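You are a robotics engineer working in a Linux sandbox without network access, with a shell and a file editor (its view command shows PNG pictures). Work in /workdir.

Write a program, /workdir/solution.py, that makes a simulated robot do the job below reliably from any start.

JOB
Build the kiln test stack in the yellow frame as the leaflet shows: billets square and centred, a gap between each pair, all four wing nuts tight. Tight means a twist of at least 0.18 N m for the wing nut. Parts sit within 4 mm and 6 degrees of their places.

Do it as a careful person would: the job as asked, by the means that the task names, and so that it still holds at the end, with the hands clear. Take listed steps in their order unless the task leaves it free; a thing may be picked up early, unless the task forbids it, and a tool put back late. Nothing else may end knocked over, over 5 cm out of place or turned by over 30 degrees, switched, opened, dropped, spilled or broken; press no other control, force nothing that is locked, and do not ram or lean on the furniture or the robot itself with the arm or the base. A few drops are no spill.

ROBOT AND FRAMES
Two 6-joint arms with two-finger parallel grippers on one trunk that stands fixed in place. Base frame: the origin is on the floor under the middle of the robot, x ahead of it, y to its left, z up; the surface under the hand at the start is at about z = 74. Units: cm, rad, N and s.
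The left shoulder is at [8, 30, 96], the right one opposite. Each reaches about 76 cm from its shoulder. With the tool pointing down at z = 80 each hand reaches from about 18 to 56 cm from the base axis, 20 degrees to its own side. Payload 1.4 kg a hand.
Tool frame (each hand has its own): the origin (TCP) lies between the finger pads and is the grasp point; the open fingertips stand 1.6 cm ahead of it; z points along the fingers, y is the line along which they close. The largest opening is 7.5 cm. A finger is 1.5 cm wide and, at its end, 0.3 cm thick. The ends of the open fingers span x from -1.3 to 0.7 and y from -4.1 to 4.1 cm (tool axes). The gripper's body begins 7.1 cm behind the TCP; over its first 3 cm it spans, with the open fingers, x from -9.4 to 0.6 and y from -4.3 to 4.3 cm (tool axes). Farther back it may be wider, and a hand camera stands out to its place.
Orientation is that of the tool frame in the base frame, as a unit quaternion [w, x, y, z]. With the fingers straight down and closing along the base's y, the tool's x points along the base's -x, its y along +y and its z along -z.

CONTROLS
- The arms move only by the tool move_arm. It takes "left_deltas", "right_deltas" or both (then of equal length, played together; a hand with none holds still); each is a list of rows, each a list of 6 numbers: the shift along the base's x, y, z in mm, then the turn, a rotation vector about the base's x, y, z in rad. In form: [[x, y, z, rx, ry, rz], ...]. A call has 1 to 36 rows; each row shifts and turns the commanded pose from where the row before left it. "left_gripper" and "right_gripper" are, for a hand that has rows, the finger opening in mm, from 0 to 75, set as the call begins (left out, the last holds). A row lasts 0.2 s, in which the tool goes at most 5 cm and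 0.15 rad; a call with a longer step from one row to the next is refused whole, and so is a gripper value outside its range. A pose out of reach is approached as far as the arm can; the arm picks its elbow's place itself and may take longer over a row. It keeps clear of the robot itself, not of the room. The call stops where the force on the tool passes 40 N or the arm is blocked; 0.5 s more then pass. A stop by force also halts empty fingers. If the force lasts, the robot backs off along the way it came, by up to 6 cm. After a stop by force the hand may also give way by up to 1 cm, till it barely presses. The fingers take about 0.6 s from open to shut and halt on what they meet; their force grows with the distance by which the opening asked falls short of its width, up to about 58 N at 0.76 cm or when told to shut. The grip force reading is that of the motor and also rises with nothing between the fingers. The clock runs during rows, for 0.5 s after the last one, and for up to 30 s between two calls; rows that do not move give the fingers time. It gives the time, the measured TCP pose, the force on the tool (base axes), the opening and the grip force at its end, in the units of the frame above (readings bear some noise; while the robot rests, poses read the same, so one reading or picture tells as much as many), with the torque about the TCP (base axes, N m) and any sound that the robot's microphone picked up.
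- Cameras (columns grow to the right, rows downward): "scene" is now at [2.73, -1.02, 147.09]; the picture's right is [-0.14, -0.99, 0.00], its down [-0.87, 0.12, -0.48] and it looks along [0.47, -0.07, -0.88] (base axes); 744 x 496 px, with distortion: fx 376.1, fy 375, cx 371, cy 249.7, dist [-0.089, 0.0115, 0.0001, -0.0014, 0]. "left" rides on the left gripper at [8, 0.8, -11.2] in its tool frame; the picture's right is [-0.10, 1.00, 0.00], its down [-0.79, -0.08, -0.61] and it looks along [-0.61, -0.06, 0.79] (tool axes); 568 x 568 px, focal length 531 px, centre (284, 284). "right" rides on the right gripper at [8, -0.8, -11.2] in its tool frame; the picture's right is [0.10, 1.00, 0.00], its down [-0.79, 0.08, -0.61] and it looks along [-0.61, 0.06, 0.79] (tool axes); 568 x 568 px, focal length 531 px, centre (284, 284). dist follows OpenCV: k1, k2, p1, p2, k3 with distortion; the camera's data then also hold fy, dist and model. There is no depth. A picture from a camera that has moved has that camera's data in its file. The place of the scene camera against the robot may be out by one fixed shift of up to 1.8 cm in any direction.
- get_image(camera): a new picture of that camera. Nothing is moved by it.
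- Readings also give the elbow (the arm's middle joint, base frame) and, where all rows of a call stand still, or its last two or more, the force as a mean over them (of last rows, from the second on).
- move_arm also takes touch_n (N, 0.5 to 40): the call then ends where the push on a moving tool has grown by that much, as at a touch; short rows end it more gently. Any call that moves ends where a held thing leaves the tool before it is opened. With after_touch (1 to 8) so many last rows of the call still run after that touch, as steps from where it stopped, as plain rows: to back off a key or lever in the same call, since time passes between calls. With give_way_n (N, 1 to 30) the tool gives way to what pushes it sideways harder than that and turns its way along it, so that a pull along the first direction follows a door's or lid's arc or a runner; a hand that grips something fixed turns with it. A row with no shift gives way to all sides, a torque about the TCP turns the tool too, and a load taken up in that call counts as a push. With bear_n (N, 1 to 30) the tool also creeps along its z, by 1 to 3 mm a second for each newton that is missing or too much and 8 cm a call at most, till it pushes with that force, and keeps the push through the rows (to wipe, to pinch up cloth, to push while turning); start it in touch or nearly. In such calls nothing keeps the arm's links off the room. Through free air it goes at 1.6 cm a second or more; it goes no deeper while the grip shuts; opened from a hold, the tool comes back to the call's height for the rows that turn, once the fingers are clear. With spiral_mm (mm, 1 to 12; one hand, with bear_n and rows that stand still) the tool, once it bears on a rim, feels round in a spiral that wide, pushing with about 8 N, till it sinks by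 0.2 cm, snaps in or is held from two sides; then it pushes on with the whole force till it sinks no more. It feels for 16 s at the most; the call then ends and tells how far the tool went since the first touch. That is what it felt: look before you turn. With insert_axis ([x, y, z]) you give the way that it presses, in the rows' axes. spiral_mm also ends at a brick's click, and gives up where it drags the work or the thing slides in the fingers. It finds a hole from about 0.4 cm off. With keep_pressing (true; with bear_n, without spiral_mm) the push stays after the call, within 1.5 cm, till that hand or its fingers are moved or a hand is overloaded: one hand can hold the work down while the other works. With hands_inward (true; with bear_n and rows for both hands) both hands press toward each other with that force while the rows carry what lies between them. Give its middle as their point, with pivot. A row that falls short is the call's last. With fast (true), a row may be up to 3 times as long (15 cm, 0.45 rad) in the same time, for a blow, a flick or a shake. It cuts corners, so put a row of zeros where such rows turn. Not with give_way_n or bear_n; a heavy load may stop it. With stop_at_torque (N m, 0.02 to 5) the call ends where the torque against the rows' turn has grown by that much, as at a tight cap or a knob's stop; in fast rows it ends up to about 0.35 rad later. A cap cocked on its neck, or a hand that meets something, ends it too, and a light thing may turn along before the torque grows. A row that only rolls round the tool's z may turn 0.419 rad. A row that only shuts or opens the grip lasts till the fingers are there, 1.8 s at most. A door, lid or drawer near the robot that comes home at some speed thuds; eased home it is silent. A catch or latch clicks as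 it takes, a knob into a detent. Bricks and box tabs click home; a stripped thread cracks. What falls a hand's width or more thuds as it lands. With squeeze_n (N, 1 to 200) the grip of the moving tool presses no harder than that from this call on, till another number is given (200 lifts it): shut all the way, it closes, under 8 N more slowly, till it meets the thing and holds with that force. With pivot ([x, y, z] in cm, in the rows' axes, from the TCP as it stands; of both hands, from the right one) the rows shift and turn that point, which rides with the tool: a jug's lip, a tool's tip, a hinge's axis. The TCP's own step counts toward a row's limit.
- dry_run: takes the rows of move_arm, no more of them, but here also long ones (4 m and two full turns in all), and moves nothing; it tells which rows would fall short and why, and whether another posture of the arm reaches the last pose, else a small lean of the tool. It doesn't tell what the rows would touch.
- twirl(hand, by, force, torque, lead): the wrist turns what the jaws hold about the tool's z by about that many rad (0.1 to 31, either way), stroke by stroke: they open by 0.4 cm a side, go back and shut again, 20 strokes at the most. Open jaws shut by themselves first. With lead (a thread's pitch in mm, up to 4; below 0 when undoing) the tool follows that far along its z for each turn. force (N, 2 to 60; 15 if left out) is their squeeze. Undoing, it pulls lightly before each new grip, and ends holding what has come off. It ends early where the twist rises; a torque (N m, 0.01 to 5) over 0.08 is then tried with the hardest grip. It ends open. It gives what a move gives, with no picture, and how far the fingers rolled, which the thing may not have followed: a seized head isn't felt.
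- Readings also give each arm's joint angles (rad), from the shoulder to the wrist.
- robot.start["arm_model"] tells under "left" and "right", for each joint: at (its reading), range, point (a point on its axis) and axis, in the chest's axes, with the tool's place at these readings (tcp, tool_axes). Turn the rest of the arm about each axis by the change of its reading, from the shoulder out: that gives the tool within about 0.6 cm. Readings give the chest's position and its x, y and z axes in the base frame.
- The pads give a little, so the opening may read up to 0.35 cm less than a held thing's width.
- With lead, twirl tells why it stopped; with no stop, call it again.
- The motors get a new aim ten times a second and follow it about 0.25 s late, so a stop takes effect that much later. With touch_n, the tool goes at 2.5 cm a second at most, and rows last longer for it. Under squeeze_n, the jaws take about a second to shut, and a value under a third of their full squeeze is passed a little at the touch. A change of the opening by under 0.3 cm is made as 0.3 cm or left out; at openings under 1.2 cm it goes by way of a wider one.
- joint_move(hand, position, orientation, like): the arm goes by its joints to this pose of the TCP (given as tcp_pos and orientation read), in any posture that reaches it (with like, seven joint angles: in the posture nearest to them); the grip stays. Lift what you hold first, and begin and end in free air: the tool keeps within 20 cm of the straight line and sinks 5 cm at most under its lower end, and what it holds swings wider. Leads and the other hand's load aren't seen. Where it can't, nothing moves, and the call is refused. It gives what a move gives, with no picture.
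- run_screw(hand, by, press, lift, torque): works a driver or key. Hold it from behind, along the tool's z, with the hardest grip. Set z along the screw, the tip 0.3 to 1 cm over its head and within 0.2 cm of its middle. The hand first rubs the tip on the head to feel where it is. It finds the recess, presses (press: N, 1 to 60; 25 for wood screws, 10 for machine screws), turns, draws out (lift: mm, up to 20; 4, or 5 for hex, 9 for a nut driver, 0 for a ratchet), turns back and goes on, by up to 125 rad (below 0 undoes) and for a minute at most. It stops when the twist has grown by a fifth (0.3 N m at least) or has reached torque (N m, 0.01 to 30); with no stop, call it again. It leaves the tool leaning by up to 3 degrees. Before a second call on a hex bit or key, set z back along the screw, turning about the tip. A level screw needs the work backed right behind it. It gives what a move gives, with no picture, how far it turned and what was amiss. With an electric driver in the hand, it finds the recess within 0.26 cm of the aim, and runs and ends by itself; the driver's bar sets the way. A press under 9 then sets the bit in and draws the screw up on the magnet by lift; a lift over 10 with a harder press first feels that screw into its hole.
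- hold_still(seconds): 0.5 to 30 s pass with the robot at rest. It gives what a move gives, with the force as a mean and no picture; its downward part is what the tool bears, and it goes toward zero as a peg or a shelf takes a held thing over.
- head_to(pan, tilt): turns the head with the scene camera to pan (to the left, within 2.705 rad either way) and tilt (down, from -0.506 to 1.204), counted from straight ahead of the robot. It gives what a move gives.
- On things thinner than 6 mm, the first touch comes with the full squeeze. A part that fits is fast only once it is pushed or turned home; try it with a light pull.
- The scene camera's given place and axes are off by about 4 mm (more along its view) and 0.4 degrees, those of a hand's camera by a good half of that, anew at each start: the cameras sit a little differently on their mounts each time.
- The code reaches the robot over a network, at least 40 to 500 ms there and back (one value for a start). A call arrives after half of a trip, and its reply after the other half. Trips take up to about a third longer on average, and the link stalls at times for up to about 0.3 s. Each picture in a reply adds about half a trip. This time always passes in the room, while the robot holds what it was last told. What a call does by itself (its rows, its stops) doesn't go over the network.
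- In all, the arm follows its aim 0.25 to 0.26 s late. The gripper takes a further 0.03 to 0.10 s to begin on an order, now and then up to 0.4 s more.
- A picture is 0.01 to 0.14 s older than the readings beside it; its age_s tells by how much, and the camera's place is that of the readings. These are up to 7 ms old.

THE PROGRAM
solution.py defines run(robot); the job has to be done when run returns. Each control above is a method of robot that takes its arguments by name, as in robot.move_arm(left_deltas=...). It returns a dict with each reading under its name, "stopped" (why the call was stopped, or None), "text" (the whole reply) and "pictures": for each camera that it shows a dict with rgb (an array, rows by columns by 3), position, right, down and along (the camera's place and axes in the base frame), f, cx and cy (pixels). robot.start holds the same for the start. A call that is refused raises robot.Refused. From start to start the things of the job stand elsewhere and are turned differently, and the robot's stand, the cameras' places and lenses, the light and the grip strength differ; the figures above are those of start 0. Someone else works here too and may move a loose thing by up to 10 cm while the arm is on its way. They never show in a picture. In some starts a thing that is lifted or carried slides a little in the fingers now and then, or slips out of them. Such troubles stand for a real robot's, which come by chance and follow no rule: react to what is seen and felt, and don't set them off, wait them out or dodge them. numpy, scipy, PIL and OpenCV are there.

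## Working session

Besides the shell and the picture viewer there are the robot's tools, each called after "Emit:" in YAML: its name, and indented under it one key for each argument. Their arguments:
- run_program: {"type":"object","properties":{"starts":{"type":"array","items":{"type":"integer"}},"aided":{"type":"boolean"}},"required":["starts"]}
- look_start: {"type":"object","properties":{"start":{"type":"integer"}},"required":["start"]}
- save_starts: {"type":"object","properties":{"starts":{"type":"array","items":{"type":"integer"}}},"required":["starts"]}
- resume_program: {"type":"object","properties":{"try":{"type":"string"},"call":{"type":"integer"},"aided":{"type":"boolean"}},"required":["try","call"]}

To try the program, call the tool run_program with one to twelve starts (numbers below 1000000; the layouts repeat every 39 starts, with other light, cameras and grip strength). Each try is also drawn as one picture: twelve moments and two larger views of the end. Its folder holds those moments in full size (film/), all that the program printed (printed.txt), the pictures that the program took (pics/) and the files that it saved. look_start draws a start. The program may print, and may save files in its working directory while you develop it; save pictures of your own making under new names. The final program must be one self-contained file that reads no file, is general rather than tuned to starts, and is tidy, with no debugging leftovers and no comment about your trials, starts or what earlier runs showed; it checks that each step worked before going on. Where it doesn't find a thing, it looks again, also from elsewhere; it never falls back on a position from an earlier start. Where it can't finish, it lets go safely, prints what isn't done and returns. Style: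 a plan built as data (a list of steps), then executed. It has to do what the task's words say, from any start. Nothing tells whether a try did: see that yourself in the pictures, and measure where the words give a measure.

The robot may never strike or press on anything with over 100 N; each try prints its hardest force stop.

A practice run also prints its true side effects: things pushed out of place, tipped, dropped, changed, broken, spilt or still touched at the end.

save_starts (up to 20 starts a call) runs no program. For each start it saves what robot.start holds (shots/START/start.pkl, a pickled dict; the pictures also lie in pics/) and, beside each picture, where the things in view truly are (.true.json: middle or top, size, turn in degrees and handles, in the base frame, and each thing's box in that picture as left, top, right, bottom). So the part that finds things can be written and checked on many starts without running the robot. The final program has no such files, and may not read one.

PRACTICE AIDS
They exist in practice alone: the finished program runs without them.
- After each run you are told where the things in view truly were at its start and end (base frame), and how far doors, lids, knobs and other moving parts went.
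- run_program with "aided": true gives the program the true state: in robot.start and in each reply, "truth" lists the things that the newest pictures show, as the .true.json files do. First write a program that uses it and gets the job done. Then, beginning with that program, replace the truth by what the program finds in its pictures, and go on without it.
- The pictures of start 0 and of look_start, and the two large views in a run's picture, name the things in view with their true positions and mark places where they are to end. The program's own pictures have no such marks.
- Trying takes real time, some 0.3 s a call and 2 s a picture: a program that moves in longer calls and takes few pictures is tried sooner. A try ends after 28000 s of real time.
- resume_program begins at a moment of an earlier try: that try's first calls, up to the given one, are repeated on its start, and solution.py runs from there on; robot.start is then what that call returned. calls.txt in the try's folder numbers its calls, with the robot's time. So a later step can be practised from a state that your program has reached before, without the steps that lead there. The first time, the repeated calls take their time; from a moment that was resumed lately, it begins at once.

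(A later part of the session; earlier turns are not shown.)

```bash
cd /workdir; n(){ grep -v -E ' (scene|CHECKPOINT|searched|fit|turned|settle) ' runs/031_start$1/notes.txt | sed -E 's/survey.*(\(nut.*)/survey \1/' | cut -c1-${2:-105}; }; n 57 | awk '($1>=420 && $1<=452) || ($1>=540 && $1<=580) || $1>=742'
```

```text
420 closed 3.88 [0.40 -0.60 2.00]
422 held nut (0.79 106) [0.05 -0.01 -0.05 | 0.1 0.1 -0.3] <108>
424 held nut (0.80 106) [0.04 -0.01 -0.06 | 0.1 -0.4 -0.2] <109>
425 set down [0.10 0.08 -0.13 | 0.0 0.1 -0.1] [0.20 0.30 2.10]
428 found nut True [24.63 47.15 74.86] 1.12 <110>
428 nut move left 3.64 [24.63 47.15 74.86] False 1.12 [25.71 46.51 74.20] 0.24
431 found nut True [24.55 47.01 74.86] 2.15 <111>
433 TROUBLE set on a wing nut the fingers met something
439 survey (nut [45.30 -43.90] 0)) <112>
441 nut 0.42 [24.75 47.15 74.93] 2.14 False <113>
441 nut 0.17 [24.70 44.75 73.92] 9.64 True <114>
441 nut move left 4.80 [24.78 47.16 74.86] False 1.12 [28.58 60.12 74.21] 0.24
443 found nut True [24.58 47.05 74.86] 2.68 <115>
448 closed 3.88 [-0.40 -1.80 8.60]
450 held nut (0.85 88) [-0.67 -0.02 -0.03 | -0.1 0.2 0.3] <116>
556 on rod True 0.55 [0.02 0.01 -0.02] 143.83 expected 0.04 121.39 <125>
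556 STEP 18 set on a wing nut
559 nut 0.18 [67.01 -11.91 73.81] -3.61 True <126>
559 nut 0.18 [67.04 -11.86 73.77] -3.65 True <127>
561 nut 0.39 [67.12 -13.36 74.87] -166.25 False <128>
561 nut 0.29 [69.81 -11.66 74.71] -163.96 False <129>
561 TROUBLE set on a wing nut the wing nut can't be taken as it lies
566 survey (nut [45.20 -43.80] 0)) <130>
568 nut 0.17 [66.98 -12.06 73.98] 52.50 True <131>
568 nut 0.16 [67.00 -12.01 73.95] 53.43 True <132>
568 TROUBLE set on a wing nut what looked like a wing nut is none
573 survey (nut [47.10 45.90] 0)) <133>
575 nut 0.54 [46.96 46.50 73.88] 141.28 True <134>
575 nut 0.21 [47.01 45.73 74.83] -19.31 False <135>
575 nut move left 1.26 [46.91 46.52 74.00] True -0.00 [29.77 8.38 90.30] 0.00
577 found nut True [46.82 46.56 74.00] 141.29 <136>
580 closed 3.88 [1.00 -0.60 2.20]
743 found nut True [23.89 -44.51 74.00] 5.18 <158>
746 closed 3.88 [0.70 -0.40 3.40]
748 held nut (0.89 119) [0.06 0.01 -0.08 | 0.1 -0.7 0.0] <159>
749 TROUBLE set on a wing nut the nut slipped out of the fingers
753 survey (nut [83.10 -14.90] 0)) <160>
753 TROUBLE set on a wing nut what looked like a wing nut is none
754 survey (nut [37.30 -15.40] 0)) <161>
756 nut 0.28 [36.12 -15.10 74.86] 127.04 False <162>
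756 nut 0.28 [36.03 -15.02 74.81] 124.48 False <163>
758 nut 0.32 [36.34 -14.89 74.76] 120.58 False <164>
758 nut 0.32 [36.31 -14.90 74.82] 120.78 False <165>
760 nut 0.23 [35.62 -14.42 74.90] 73.24 False <166>
760 nut 0.23 [35.61 -14.47 74.95] 73.17 False <167>
760 TROUBLE set on a wing nut what looked like a wing nut is none
765 survey (nut [81.80 -9.80] 0)) <168>
765 TROUBLE set on a wing nut what looked like a wing nut is none
766 survey (nut [66.70 -12.60] 0)) <169>
768 nut 0.17 [68.25 -11.68 74.73] -127.93 False <170>
768 nut 0.18 [66.92 -12.10 73.97] 53.65 True <171>
770 nut 0.40 [67.85 -13.22 74.81] -166.69 False <172>
770 nut 0.45 [70.02 -12.71 74.70] -167.95 False <173>
770 nut 0.17 [71.81 -11.17 74.85] -165.24 False <174>
770 TROUBLE set on a wing nut the wing nut can't be taken as it lies
775 survey (nut [69.70 -12.80] -168)) <175>
775 TROUBLE set on a wing nut the wing nut can't be taken as it lies
776 survey (nut [69.70 -12.80] -168)) <176>
776 TROUBLE set on a wing nut the wing nut can't be taken as it lies
```

```bash
cd /workdir; wc -l src/*.py; cat dev/mk.sh; cat src/a_geometry.py src/b_shapes.py
```

```text
   115 src/a_geometry.py
   180 src/b_shapes.py
   230 src/c_vision.py
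   172 src/d_finding.py
   356 src/e_arm.py
    92 src/f_room.py
   215 src/g_scene.py
   240 src/h_parts.py
   148 src/i_nearer.py
   218 src/j_nuts.py
   164 src/k_turning.py
   110 src/z_plan.py
  2240 total
#!/bin/bash
cat /workdir/src/*.py > /workdir/dev/kiln.py
"""Builds the kiln test stack: billets, stickers, clamp bars and wing nuts.

Lengths are in cm and angles in rad. A pose is a 4 x 4 matrix in the base frame.
"""
import functools
import itertools

import cv2
import numpy as np
from scipy.spatial import ConvexHull
from scipy.spatial.transform import Rotation


def note(*values, **more):  # DEV
    pass  # DEV


class Trouble(Exception):
    """A step went wrong in a way that another attempt may mend."""


def check(condition, complaint):
    if not condition:
        raise Trouble(complaint)


# ---------------------------------------------------------------- poses

X, Y, Z = np.eye(3)
DOWN = np.diag([-1.0, 1.0, -1.0])


def turn(vector):
    return cv2.Rodrigues(np.asarray(vector, float))[0]


def turn_vector(R):
    return Rotation.from_matrix(R).as_rotvec()


def pose(p=(0, 0, 0), R=None):
    T = np.eye(4)
    T[:3, 3] = p
    if R is not None:
        T[:3, :3] = R
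    return T


def flat(x, y, z, yaw=0.0):
    return pose((x, y, z), turn(Z * yaw))


def inverse(T):
    return pose(-T[:3, :3].T @ T[:3, 3], T[:3, :3].T)


def carry(T, points):
    return np.asarray(points, float) @ T[:3, :3].T + T[:3, 3]


def nudged(T, twist):
    """T shifted by twist[:3] and turned about its own origin by twist[3:]."""
    return pose(T[:3, 3] + twist[:3], turn(twist[3:]) @ T[:3, :3])


def shifted(T, shift):
    return pose(T[:3, 3] + shift, T[:3, :3])


def raised(T, height):
    return shifted(T, Z * height)


def twist_between(start, end):
    return np.r_[end[:3, 3] - start[:3, 3], turn_vector(end[:3, :3] @ start[:3, :3].T)]


def yaw_of(T):
    return np.arctan2(T[1, 0], T[0, 0])


def facing_of(tool):
    """The way that a hand faces: square to the line along which its fingers close."""
    return np.arctan2(-tool[0, 1], tool[1, 1])


def wrapped(angle, period=2 * np.pi):
    return (angle + period / 2) % period - period / 2


def norm(vector):
    return float(np.linalg.norm(vector))


def unit(vectors):
    return vectors / np.maximum(np.linalg.norm(vectors, axis=-1, keepdims=True), 1e-9)


def heading(angles):
    return np.stack([np.cos(angles), np.sin(angles), np.zeros_like(angles)], -1)


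def circle(count):
    return heading(np.arange(count) * 2 * np.pi / count)


def cross_matrix(v):
    return np.array([[0, -v[2], v[1]], [v[2], 0, -v[0]], [-v[1], v[0], 0]])


def spread(shift, angle):
    """Covariance of a twist from its standard deviations."""
    return np.diag(np.r_[np.broadcast_to(shift, 3), np.broadcast_to(angle, 3)] ** 2.0)


# ---------------------------------------------------------------- the things of the job

TABLE = 74.0
PLATE = (10.5, 11.5, 0.6)           # half length, half width, thickness
RAIL = (9.8, 1.1, 2.6)              # half length, half width, top
LABEL = (-10.0, -8.4, 4.5)          # from x, to x, half width
ROD_X, ROD_Y, ROD_RADIUS, ROD_TOP = 8.2, 7.0, 0.4, 16.3
THREAD = 1.8
HOLE_RADIUS = 0.5
BILLET = (20.0, 5.2)
PAINT = 0.8
STRIP = (19.6, 2.2)
HEIGHT = {"red": 3.0, "green": 2.4, "blue": 1.8, "sticker": 1.6, "bar": 1.8, "nut": 2.2}
HUB = (0.86, 0.71, 1.04)            # radius below, radius above, height
BORE = 0.41
WING = [(0.82, 0.27), (1.7, 0.6), (2.0, 1.25), (2.0, 1.9), (1.7, 2.2), (1.22, 2.1), (0.71, 1.04)]
WING_HALF = 0.2
NUT_SPAN = 4.0


class Shape:
    """Boxes (two corners), upright posts (x, y, two heights, two radii), rings (x, y, z,
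    radius, side seen from), painted lines on a top face and wings (outlines in x and z)."""

    def __init__(self, boxes=(), posts=(), rings=(), lines=(), wings=()):
        self.boxes = np.array(boxes, float).reshape(-1, 2, 3)
        self.posts, self.rings, self.lines, self.wings = posts, rings, lines, wings
        bodies = [list(itertools.product(*box.T)) for box in self.boxes]
        bodies += [np.vstack([(x, y, z0) + r0 * circle(12), (x, y, z1) + r1 * circle(12)]) for x, y, z0, z1, r0, r1 in posts]
        bodies += [np.vstack([wing - WING_HALF * Y, wing + WING_HALF * Y]) for wing in wings]
        self.solids = np.array([(np.min(body, 0), np.max(body, 0)) for body in bodies])
        self.hulls = [np.unique(ConvexHull(body).equations.round(5), axis=0) for body in bodies]

    def segments(self, eye):
        for box in self.boxes:
            facing = np.array([eye < box[0], eye > box[1]])
            for axis, i, j in itertools.product(range(3), (0, 1), (0, 1)):
                u, v = (axis + 1) % 3, (axis + 2) % 3
                if facing[i, u] or facing[j, v]:
                    ends = box.copy()
                    ends[:, u], ends[:, v] = box[i, u], box[j, v]
                    yield ends
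        for x, y, z0, z1, r0, r1 in self.posts:
            side = unit(np.cross(Z, eye - (x, y, 0)))
            for sign in (-1, 1):
                yield np.array([(x, y, z0) + sign * r0 * side, (x, y, z1) + sign * r1 * side])
        for line in self.lines:
            if eye[2] > line[0][2]:
                yield np.array(line, float)
        for wing in self.wings:
            middle = np.mean(wing, 0)
            for a, b in zip(wing, wing[1:]):
                outward = np.cross(b - a, Y)
                rim_shows = (outward @ (eye - a)) * (outward @ (a - middle)) > 0
                for y in (-WING_HALF, WING_HALF):
                    if rim_shows or (eye[1] - y) * y > 0:
                        yield np.array([a + y * Y, b + y * Y])

    def outline(self, eye, step):
        """Points on the edges that face the eye, with their directions."""
        points, tangents = [], []
        for a, b in self.segments(eye):
            count = max(2, int(norm(b - a) / step))
            points.append(a + (b - a) * ((np.arange(count) + 0.5) / count)[:, None])
            tangents.append(np.tile(unit(b - a), (count, 1)))
        for x, y, z, radius, side in self.rings:
            if (eye[2] - z) * side >= 0:
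                outward = circle(max(8, int(9 * radius / step)))
                points.append((x, y, z) + radius * outward)
                tangents.append(np.cross(Z, outward))
        return np.vstack(points), np.vstack(tangents)


def block(length, width, low, high, x=0.0, y=0.0):
    return (x - length / 2, y - width / 2, low), (x + length / 2, y + width / 2, high)


def frame_shape():
    x0, x1, half = LABEL
    label = [(x0, -half, PLATE[2]), (x0, half, PLATE[2]), (x1, half, PLATE[2]), (x1, -half, PLATE[2])]
    rods = [(sx * ROD_X, sy * ROD_Y) for sx in (-1, 1) for sy in (-1, 1)]
    return Shape(
        boxes=[block(2 * PLATE[0], 2 * PLATE[1], 0, PLATE[2])]
        + [block(2 * RAIL[0], 2 * RAIL[1], PLATE[2], RAIL[2], y=side * ROD_Y) for side in (-1, 1)],
        posts=[(x, y, low, high, ROD_RADIUS, ROD_RADIUS) for x, y in rods
               for low, high in ((RAIL[2], ROD_TOP - THREAD), (ROD_TOP - THREAD, ROD_TOP - 0.1))],
        rings=[(x, y, ROD_TOP, ROD_RADIUS - 0.1, 1) for x, y in rods],
        lines=list(zip(label, label[1:] + label[:1])))


def billet_shape(height):
    x, y = BILLET[0] / 2 - PAINT, BILLET[1] / 2
    return Shape(boxes=[block(*BILLET, -height / 2, height / 2)],
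                 lines=[[(end * x, -y, height / 2), (end * x, y, height / 2)] for end in (-1, 1)])


def strip_shape(height):
    return Shape(boxes=[block(*STRIP, -height / 2, height / 2)],
                 rings=[(end * ROD_X, 0, height / 2, HOLE_RADIUS, 1) for end in (-1, 1)])


def nut_shape():
    low, high, height = HUB
    return Shape(posts=[(0, 0, 0, height, low, high)],
                 rings=[(0, 0, 0, low, 0), (0, 0, height, high, 0), (0, 0, 0, BORE, -1), (0, 0, height, BORE, 1)],
                 wings=[np.array([(side * r, 0, z) for r, z in WING]) for side in (-1, 1)])


class Fingertips:
    """The outline of both fingers' ends in the tool frame, as a hand camera sees it."""

    hulls = ()
    CORNERS = np.array([(0.57, 0.01, 1.48), (0.65, 0.26, 1.49), (-0.47, 0.01, 1.47),
                        (-1.73, 0.0, 0.05), (0.64, 0.71, -0.95), (-3.94, 0.15, -2.42)])

    def __init__(self, opening):
        self.opening = opening

    def outline(self, eye, step):
        points, tangents = [], []
        for side, (i, j, count) in itertools.product((-1, 1), ((0, 1, 4), (0, 2, 7), (2, 3, 10), (1, 4, 16), (3, 5, 8))):
            a, b = (self.CORNERS[[i, j]] + Y * self.opening / 2) * (1, side, 1)
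            points.append(a + (b - a) * ((np.arange(count) + 0.5) / count)[:, None])
            tangents.append(np.tile(unit(b - a), (count, 1)))
        return np.vstack(points), np.vstack(tangents)


SHAPES = {"frame": frame_shape(), "nut": nut_shape(),
          **{kind: billet_shape(HEIGHT[kind]) for kind in ("red", "green", "blue")},
          **{kind: strip_shape(HEIGHT[kind]) for kind in ("sticker", "bar")}}
NUT_ANY_WAY = Shape(boxes=[block(3.6, 3.6, 0, 2.2)])


class Thing:
    """A part, or something in the way. A long part's x runs along it, from its middle.
    A nut's origin is the middle of its underside, and its x runs along the wings."""

    def __init__(self, kind, T, shape=None):
        self.kind, self.T, self.shape = kind, T, shape or SHAPES[kind]
        self.placed = False

    def distance(self, points):
        """Distance of the points from this thing, below 0 inside it."""
        local = carry(inverse(self.T), points)
        nearest = np.inf
        for low, high in self.shape.solids:
            outside = np.abs(local - (low + high) / 2) - (high - low) / 2
            inside = np.minimum(outside.max(-1), 0)
            nearest = np.minimum(nearest, np.sqrt((np.maximum(outside, 0) ** 2).sum(-1)) + inside)
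        return nearest

    def covers(self, eye, points, margin=0.0):
        """Which of the points this thing hides from the eye."""
        into = inverse(self.T)
        start = carry(into, points)
        way = carry(into, eye) - start
        hidden = np.zeros(len(points), bool)
        for planes in self.shape.hulls:
            normals = planes[:, :3].T
            outside = start @ normals + planes[:, 3] + 0.01 - margin * (1 - np.abs(normals[2]))
            rate = way @ normals
            crossing = -outside / np.where(np.abs(rate) < 1e-9, 1e-9, rate)
            enter, leave = np.where(rate <= -1e-9, crossing, 0).max(1), np.where(rate > -1e-9, crossing, 1).min(1)
            hidden |= np.maximum(enter, 0) < leave
        return hidden


def is_strip(part):
    return part.kind in ("sticker", "bar")


def width_of(part):
    return NUT_SPAN if part.kind == "nut" else 2 * part.shape.boxes[0, 1, 1]


def lies_low(T):
    """Whether a part at this pose is on the table, not on the frame."""
    return T[2, 3] < TABLE + RAIL[2] + 0.4
```

```bash
cd /workdir; cat src/c_vision.py src/d_finding.py
```

```text
# ---------------------------------------------------------------- pictures

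class View:
    """A picture with the pose of its camera and a mask of what the robot hides in it."""

    def __init__(self, picture):
        self.rgb = np.asarray(picture["rgb"], np.float32)
        axes = np.array([picture["right"], picture["down"], picture["along"]]).T
        self.T = pose(picture["position"], Rotation.from_matrix(axes).as_matrix())
        self.focal = np.array([picture["f"], picture.get("fy", picture["f"])])
        self.centre = np.array([picture["cx"], picture["cy"]]) - 0.5
        self.dist = np.array(picture.get("dist", np.zeros(5)), float)
        self.hidden = np.zeros(self.rgb.shape[:2], np.uint8)
        self.smooth = cv2.GaussianBlur(self.rgb, (0, 0), 0.7)
        self.floor = 0.15 * float(np.percentile(self.rgb, 90))
        self.edge_maps = {}

    def project(self, points):
        local = carry(inverse(self.T), points)
        xy = local[..., :2] / np.maximum(local[..., 2:], 0.5)
        if self.dist.any():
            k1, k2, p1, p2, k3 = self.dist
            x, y = xy[..., 0], xy[..., 1]
            r2 = np.minimum(x * x + y * y, 2.5)
            radial = 1 + r2 * (k1 + r2 * (k2 + r2 * k3))
            xy = np.stack([x * radial + 2 * p1 * x * y + p2 * (r2 + 2 * x * x),
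                           y * radial + p1 * (r2 + 2 * y * y) + 2 * p2 * x * y], -1)
        return xy * self.focal + self.centre

    def rays(self, pixels):
        xy = (np.asarray(pixels, float).reshape(-1, 1, 2) - self.centre) / self.focal
        xy = cv2.undistortPoints(xy, np.eye(3), self.dist).reshape(-1, 2)
        return np.c_[xy, np.ones(len(xy))] @ self.T[:3, :3].T

    def on_level(self, pixels, z):
        rays, eye = self.rays(pixels), self.T[:3, 3]
        return eye + rays * ((z - eye[2]) / np.minimum(rays[:, 2:], -1e-3))

    def shows(self, points, margin=3):
        pixels = self.project(points)
        limit = np.array(self.hidden.shape[::-1]) - 1 - margin
        inside = ((pixels >= margin) & (pixels <= limit)).all(-1)
        inside &= (points - self.T[:3, 3]) @ self.T[:3, 2] > 2
        return inside & (look_up(self.hidden, pixels) == 0)

    def paint(self, mask, corners):
        """Marks in a mask what the convex body with these corners covers."""
        if ((corners - self.T[:3, 3]) @ self.T[:3, 2]).max() > 1:
            cv2.fillConvexPoly(mask, cv2.convexHull(np.rint(self.project(corners)).astype(np.int32)), 1)

    def pixel_motion(self, points):
        """How the pixels of these points move as the points move (N x 2 x 3)."""
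        here = self.project(points)
        return np.stack([(self.project(points + 0.01 * axis) - here) / 0.01 for axis in (X, Y, Z)], -1)

    def edge_map(self, blur):
        """Edge direction as a doubled angle, scaled from 0 (no edge) to 1 (clear edge)."""
        if blur not in self.edge_maps:
            if blur == 0:
                tone = np.log(self.smooth + self.floor)
                gx, gy = (cv2.Sobel(tone, cv2.CV_32F, *order, scale=0.125) for order in ((1, 0), (0, 1)))
                xx, yy, xy = (gx * gx).sum(2), (gy * gy).sum(2), (gx * gy).sum(2)
                found = np.dstack([xx - yy, 2 * xy]) / (xx + yy + 0.07 ** 2)[..., None]
                found[self.hidden > 0] = 0
            else:
                found = cv2.GaussianBlur(self.edge_map(0), (0, 0), blur)
            self.edge_maps[blur] = found
        return self.edge_maps[blur]


def look_up(image, pixels):
    columns = np.clip(np.rint(pixels[..., 0]).astype(int), 0, image.shape[1] - 1)
    rows = np.clip(np.rint(pixels[..., 1]).astype(int), 0, image.shape[0] - 1)
    return image[rows, columns]


def interpolate(image, pixels):
    pixels = pixels.astype(np.float32)
    return cv2.remap(image, pixels[..., 0], pixels[..., 1], cv2.INTER_LINEAR, borderMode=cv2.BORDER_REPLICATE)


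# ---------------------------------------------------------------- fitting shapes to edges

def sliding(thing, along, across, angle):
    """Covariance of a thing that may slide and turn on a level support."""
    axes = np.kron(np.eye(2), turn(Z * yaw_of(thing.T)))
    return axes @ spread((along, across, 0), (0, 0, angle)) @ axes.T


def is_upright(part):
    return part.T[2, 2] > 0.9


def rocking(part):
    """Covariance of a resting part's lean: a nut on its side can roll till a wing touches."""
    axis = np.r_[0, 0, 0, part.T[:3, 2]] * (not is_upright(part))
    return np.outer(axis, axis) * 0.08 ** 2


class Edges:
    """The edge points of one thing that a view should show."""

    def __init__(self, view, thing, others, spacing=5.0):
        eye = view.T[:3, 3]
        local_eye = carry(inverse(thing.T), eye)
        step = spacing * max(norm(local_eye), 8.0) / view.focal[0]
        points, tangents = thing.shape.outline(local_eye, step)
        points, tangents = carry(thing.T, points), tangents @ thing.T[:3, :3].T
        keep = view.shows(points)
        for other in {thing, *others}:
            keep[keep] = ~other.covers(eye, points[keep], 0.0 if other is thing else 0.08)
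        self.view, self.thing, self.points = view, thing, points[keep]
        self.pixels = view.project(self.points)
        self.motion = view.pixel_motion(self.points)
        self.along = unit(np.einsum("nij,nj->ni", self.motion, tangents[keep]))
        self.across = self.along[:, ::-1] * [1, -1]

    def jacobian(self, nodes):
        """Pixel motion per twist of each free camera or thing (N x 2 x 6 per node)."""
        result = np.zeros((len(self.points), 2, 6 * len(nodes)))
        for i, node in enumerate(nodes):
            sign = 1 if node is self.thing else -1 if node is self.view else 0
            if sign:
                arm = self.points - node.T[:3, 3]
                result[:, :, 6 * i:6 * i + 3] = sign * self.motion
                result[:, :, 6 * i + 3:6 * i + 6] = sign * np.cross(arm[:, None, :], self.motion)
        return result

    def agreement(self, blur, moves=0.0):
        """How well the picture's edges run along these, for each set of pixel moves."""
        nx, ny = self.across.T
        found = look_up(self.view.edge_map(blur), self.pixels + moves)
        return found[..., 0] * (nx * nx - ny * ny) + found[..., 1] * 2 * nx * ny

    def measure(self, reach):
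        """Offset across each edge point to the picture's nearby edge, and its trust."""
        if not len(self.points):
            return np.zeros(0), np.zeros(0)
        offsets = np.arange(-reach - 1.5, reach + 1.6, 0.5)
        line = self.pixels[:, None] + offsets[None, :, None] * self.across[:, None]
        colours = sum(interpolate(self.view.smooth, line + side * self.along[:, None]) for side in (-1, 0, 1)) / 3
        slope = np.linalg.norm(colours[:, 2:] - colours[:, :-2], axis=2)
        contrast = slope / (colours[:, 1:-1].mean(2) + self.view.floor)
        before, middle, after = slope[:, :-2], slope[:, 1:-1], slope[:, 2:]
        trust = contrast[:, 1:-1] ** 2 / (contrast[:, 1:-1] ** 2 + 0.08 ** 2)
        trust *= (middle >= before) & (middle > after)
        appeal = trust * np.sqrt(middle) * np.exp(-0.5 * (offsets[2:-2] / (0.7 * reach)) ** 2)
        pick = np.arange(len(line)), appeal.argmax(1)
        bend = np.minimum(before[pick] - 2 * middle[pick] + after[pick], -1e-6)
        fraction = np.clip(0.25 * (before[pick] - after[pick]) / bend, -0.25, 0.25)
        return offsets[2:-2][pick[1]] + fraction, trust[pick]


class Fit:
    """Moves free cameras and things till the modelled edges lie on those in the pictures.

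    free maps each camera or thing that may move to the covariance of its present pose.
    """

    def __init__(self, views, things, free, screens=(), spacing=5.0):
        self.views, self.things, self.spacing = views, things, spacing
        self.screens = [*things, *screens]
        self.nodes = list(free)
        self.start = [node.T.copy() for node in self.nodes]
        size = 6 * len(free)
        self.prior = np.zeros((size, size))
        for i, covariance in enumerate(free.values()):
            self.prior[6 * i:6 * i + 6, 6 * i:6 * i + 6] = covariance + 1e-10 * np.eye(6)
        self.information = np.zeros((size, size))
        self.matched = {}

    def edges(self, spacing):
        return [Edges(view, thing, self.screens, spacing) for view in self.views for thing in self.things]

    def moved(self):
        return np.concatenate([twist_between(T, node.T) for T, node in zip(self.start, self.nodes)])

    def move(self, twists):
        for node, twist in zip(self.nodes, twists.reshape(-1, 6)):
            node.T = nudged(node.T, twist)

    def search(self, sigmas=2.5):
        """Grid search along the three ways of moving that shift the edges most."""
        root = np.linalg.cholesky(self.prior)
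        limit = None
        while limit is None or limit > 2:
            sets = [edges for edges in self.edges(2 * self.spacing) if len(edges.points)]
            if not sets:
                break
            jacobians = [edges.jacobian(self.nodes) @ root for edges in sets]
            normal = np.vstack([np.einsum("ni,nij->nj", e.across, j) for e, j in zip(sets, jacobians)])
            power, ways = np.linalg.eigh(normal.T @ normal / len(normal))
            pixels, ways = np.sqrt(np.maximum(power[-3:], 1e-9)), ways[:, -3:]
            reach = np.minimum(sigmas * pixels, limit or np.inf)
            pitch = max(1.0, (np.prod(np.maximum(reach, reach.max() / 8)) / 700) ** (1 / 3))
            axes = [np.arange(-int(r / pitch), int(r / pitch) + 1) * pitch / p for r, p in zip(reach, pixels)]
            grid = np.stack(np.meshgrid(*axes), -1).reshape(-1, 3) @ ways.T
            blur = round(0.7 * pitch, 0)
            score = sum(e.agreement(blur, np.einsum("nij,gj->gni", j, grid, optimize=True)).sum(1)
                        for e, j in zip(sets, jacobians))
            total = grid + np.linalg.solve(root, self.moved())
            self.move(root @ grid[np.argmax(score * np.exp(-0.01 * (total ** 2).sum(1)))])
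            limit = min(2.5 * pitch, 0.6 * reach.max()) if pitch > 1 else 0
        return self

    def refine(self, reaches=(6, 4, 3, 2, 1.5)):
        stiffness = np.linalg.inv(self.prior)
        for reach in reaches:
            sets = self.edges(self.spacing)
            measured = [edges.measure(reach) for edges in sets]
            offset, trust = (np.concatenate(part) for part in zip(*measured))
            rows = np.vstack([np.einsum("ni,nij->nj", e.across, e.jacobian(self.nodes)) for e in sets])
            step, moved = np.zeros(len(stiffness)), self.moved()
            for scale in (reach, reach / 2, reach / 3):
                weight = trust / (1 + ((offset - rows @ step) / scale) ** 2) ** 2 / 1.5 ** 2
                self.information = rows.T @ (rows * weight[:, None])
                step = np.linalg.solve(self.information + stiffness, rows.T @ (weight * offset) - stiffness @ moved)
            self.move(step)
        self.matched = {thing: np.zeros(2) for thing in self.things}
        for edges, (offset, trust) in zip(sets, measured):
            self.matched[edges.thing] += ((trust > 0.3) & (np.abs(offset) < 1.2)).sum(), len(offset)
        self.covariance = np.linalg.inv(self.information + stiffness)
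        return self

    def support(self, *things):
        """The share of the expected edge points that were found, and how many that is."""
        found, expected = sum(self.matched[thing] for thing in things or self.things)
        return found / max(expected, 1), int(found)


# ---------------------------------------------------------------- finding things by colour

def between(value, low, high, soft=0.05):
    return np.clip(np.minimum(value - low, high - value) / (2 * soft) + 0.5, 0, 1)


def materials(view):
    """For each material a picture of how much each pixel looks like it, from 0 to 1."""
    tone = np.log(cv2.GaussianBlur(view.rgb, (0, 0), 0.9) + 4)
    light, red, blue = tone[..., 1], tone[..., 0] - tone[..., 1], tone[..., 2] - tone[..., 1]
    table = (red < -0.15) & (blue < -0.05) & (blue > -0.42) & (view.hidden == 0)
    if table.sum() > 2000:
        light = light - np.median(light[table])
        table_blue = np.median(blue[table])
    else:
        light, table_blue = light - np.median(light) + 0.3, -0.2
    return {
        "table": between(red, -2, -0.11) * between(blue, -0.5, 0.0),
        "yellow": between(red, 0.1, 0.7) * between(blue, -5, -0.68),
        "wood": between(red, 0.15, 0.72) * between(blue, -0.62, -0.11) * between(light, -0.3, 5),
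        "red": between(red - 0.5 * np.abs(blue), 0.6, 5),
        "green": between(red, -3, -0.2) * between(blue - table_blue, -2, -0.15),
        "blue": between(red, -3, 0.05) * between(blue, 0.33, 5),
        "sticker": between(red, 0.0, 0.27) * between(blue, -0.2, 0.08) * between(light, 0.3, 5, 0.15),
        "paper": between(red, -0.11, 0.3) * between(light, -0.3, 5, 0.15),
        "bar": between(red, -0.11, 0.3) * between(blue, -0.05, 0.45) * between(light, -5, -0.15, 0.15),
    }


def patterns(kind):
    """Patches (material, weight, x, y, length, width) that make up a thing's top face."""
    if kind == "frame":
        length, width = 2 * PLATE[0], 2 * PLATE[1]
        return [("yellow", 1.0, 0, 0, length, width)] + [
            ("yellow", -0.25, x, y, dx, dy) for s in (-1, 1)
            for x, y, dx, dy in ((s * (length / 2 + 1.5), 0, 2, width), (0, s * (width / 2 + 1.5), length, 2))]
    if kind == "leaflet":
        return [("paper", 0.5, 1, 0, 2, 42), ("paper", 0.5, 5, 0, 10, 46), ("paper", -0.8, -1.5, 0, 2, 42)]
    if kind in ("sticker", "bar"):
        length, width = STRIP
        return [(kind, 1.0, 0, 0, length, width - 0.4)] + [
            patch for s in (-1, 1) for patch in ((kind, -0.4, 0, s * (width / 2 + 1.8), length, 1.0),
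                                                 (kind, -0.1, s * (length / 2 + 1.0), 0, 1.5, width))]
    length, width = BILLET
    return [("wood", 0.5, 0, 0, length - 2, width - 0.4)] + [
        (kind, 0.35, s * (length / 2 - PAINT / 2), 0, PAINT, width - 0.6) for s in (-1, 1)]


def candidates(view, kind, top, area, count, yaws, cell=0.25):
    """Likely places (score, x, y, yaw) of a thing whose top face lies level at height top.

    area is (x, y, radius). The picture is warped to a plan view for each yaw and the
    thing's patches are summed over it."""
    looks = materials(view)
    size = 2 * int((area[2] + 14) / cell) + 1
    line = (np.arange(size) - size // 2) * cell
    gx, gy = np.meshgrid(line, line)
    ground = np.dstack([gx + area[0], gy + area[1], np.full_like(gx, top)])
    pixels, seen = view.project(ground), view.shows(ground, 0)
    parts = patterns(kind)
    plans = {name: np.where(seen, interpolate(looks[name].astype(np.float32), pixels), np.float32(0.3))
             for name in {part[0] for part in parts}}
    best, best_yaw = np.full((size, size), -1, np.float32), np.zeros((size, size))
    for yaw in yaws:
        warp = cv2.getRotationMatrix2D((size // 2, size // 2), np.degrees(yaw), 1)
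        turned = {name: cv2.warpAffine(plan, warp, (size, size)) for name, plan in plans.items()}
        score = np.zeros((size, size), np.float32)
        for name, weight, x, y, length, width in parts:
            mean = cv2.blur(turned[name], (int(length / cell) | 1, int(width / cell) | 1))
            score += weight * np.roll(mean, (-round(y / cell), -round(x / cell)), (0, 1))
        score = cv2.warpAffine(score, warp, (size, size), flags=cv2.WARP_INVERSE_MAP | cv2.INTER_LINEAR)
        best_yaw[score > best] = yaw
        best = np.maximum(best, score)
    best[np.hypot(gx, gy) > area[2]] = -1
    found = []
    for _ in range(count):
        at = np.unravel_index(best.argmax(), best.shape)
        x, y, yaw = gx[at], gy[at], best_yaw[at]
        found.append((float(best[at]), x + area[0], y + area[1], yaw))
        along, across = (gx - x) * np.cos(yaw) + (gy - y) * np.sin(yaw), (gy - y) * np.cos(yaw) - (gx - x) * np.sin(yaw)
        best[(np.abs(along) < 14) & (np.abs(across) < (2.2 if kind in ("sticker", "bar") else 4.5))] = -1
    return found


def overlaps(thing, others):
    middles = carry(thing.T, part_spheres(thing)[:, :3])
    return any(other.distance(middles).min() < (-0.7 if other.kind == "leaflet" else 0.2) for other in others)


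def find_long_parts(view, kind, count, known, area, table, needed):
    """Up to count parts of a kind that lie flat on the table, by colour and then by edges."""
    found = []
    yaws = np.arange(0, np.pi, np.pi / 60)
    for score, x, y, yaw in candidates(view, kind, TABLE + HEIGHT[kind], area, count + 4, yaws, cell=1 / 3):
        part = Thing(kind, flat(x, y, TABLE + HEIGHT[kind] / 2, yaw))
        fit = Fit([view], [part], {part: sliding(part, 1.0, 0.4, 0.04)}, known, spacing=3).search().refine()
        support, points = fit.support()
        ends = carry(part.T, [(-9, 0, 0), (0, 0, 0), (9, 0, 0)])
        if score > 0.15 and support > needed and points > 20 and table.on_table(ends, 2).sum() >= 2:
            found.append((score + support, part))
    parts = []
    for _, part in sorted(found, key=lambda entry: -entry[0]):
        if len(parts) < count and not overlaps(part, [*known, *parts]):
            parts.append(part)
    return parts


class TablePlan:
    """The table top as the scene camera shows it, on a grid."""

    CELL = 0.25

    def __init__(self, view, known, table=None):
        self.view = view
        gx, gy = np.meshgrid(np.arange(12, 95, self.CELL), np.arange(-95, 95, self.CELL), indexing="ij")
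        self.ground = np.dstack([gx, gy, np.full_like(gx, TABLE)])
        covered = np.zeros_like(view.hidden)
        for thing in known:
            for solid in thing.shape.solids:
                view.paint(covered, carry(thing.T, list(itertools.product(*solid.T))))
        pixels = view.project(self.ground)
        self.colours = interpolate(view.smooth, pixels)
        self.seen = view.shows(self.ground, 0) & (look_up(cv2.dilate(covered, np.ones((5, 5), np.uint8)), pixels) == 0)
        self.low, self.high = (table.low, table.high) if table else self.extent(pixels)

    def extent(self, pixels):
        green = self.seen & (interpolate(materials(self.view)["table"].astype(np.float32), pixels) > 0.5)
        green = cv2.morphologyEx(green.astype(np.uint8), cv2.MORPH_OPEN, np.ones((9, 9), np.uint8))
        _, labels, stats, _ = cv2.connectedComponentsWithStats(green)
        pieces = 1 + np.flatnonzero(stats[1:, cv2.CC_STAT_AREA] * self.CELL ** 2 > 60)
        cells = np.argwhere(np.isin(labels, pieces))
        return [self.ground[tuple(np.percentile(cells, p, 0).astype(int))][:2] for p in (0.05, 99.95)]

    def on_table(self, points, margin=0.0):
        return ((points[..., :2] > self.low + margin) & (points[..., :2] < self.high - margin)).all(-1)

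    def mean(self, values, where, size):
        window = (int(size / self.CELL) | 1,) * 2
        share = cv2.blur(where.astype(np.float32), window)
        return cv2.blur((values * where).astype(np.float32), window) / np.maximum(share, 1e-3)

    def spots(self):
        """Small spots that stand out from the table around them: (score, place), the best first."""
        seen = self.seen & self.on_table(self.ground, 1.0)
        tone = np.log(self.colours + 6)
        change = np.zeros_like(tone)
        plain = seen
        for _ in range(2):
            change = tone - np.dstack([self.mean(tone[..., i], plain, 7) for i in range(3)])
            plain = seen & (np.abs(change).max(2) < 0.2)
        bright = np.maximum(change[..., 0], 2 * (change[..., 0] - change[..., 1]))
        odd = np.clip(bright / 0.4 - 0.4, 0, 1) + 0.3 * np.clip(-change[..., 1] / 0.3 - 0.5, 0, 1)
        odd *= seen & (self.mean(plain, seen, 7) > 0.3)
        inner, outer = (self.mean(odd, np.ones_like(seen), size) * size ** 2 for size in (4, 9))
        score = inner - 0.6 * (outer - inner)
        found = []
        while len(found) < 8 and score.max() > 0.4:
            at = np.unravel_index(score.argmax(), score.shape)
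            near = np.linalg.norm(self.ground - self.ground[at], axis=2)
            middle = np.average(self.ground[near < 3], 0, odd[near < 3])
            found.append((float(score[at]), self.view.on_level(self.view.project(middle), TABLE + 1.0)[0]))
            score[near < 3.5] = 0
        return found


def find_leaflet(view, frame):
    """The space taken by the leaflet, which leans back from its foot behind the frame."""
    x, y, _ = frame.T[:3, 3]
    score, x, y, _ = candidates(view, "leaflet", TABLE, (x + 26, y, 15), 1, [0.0], cell=0.5)[0]
    return obstacle("leaflet", (x, y - 22, TABLE), (x + 12, y + 22, TABLE + 29)) if score > 0.2 else None
```

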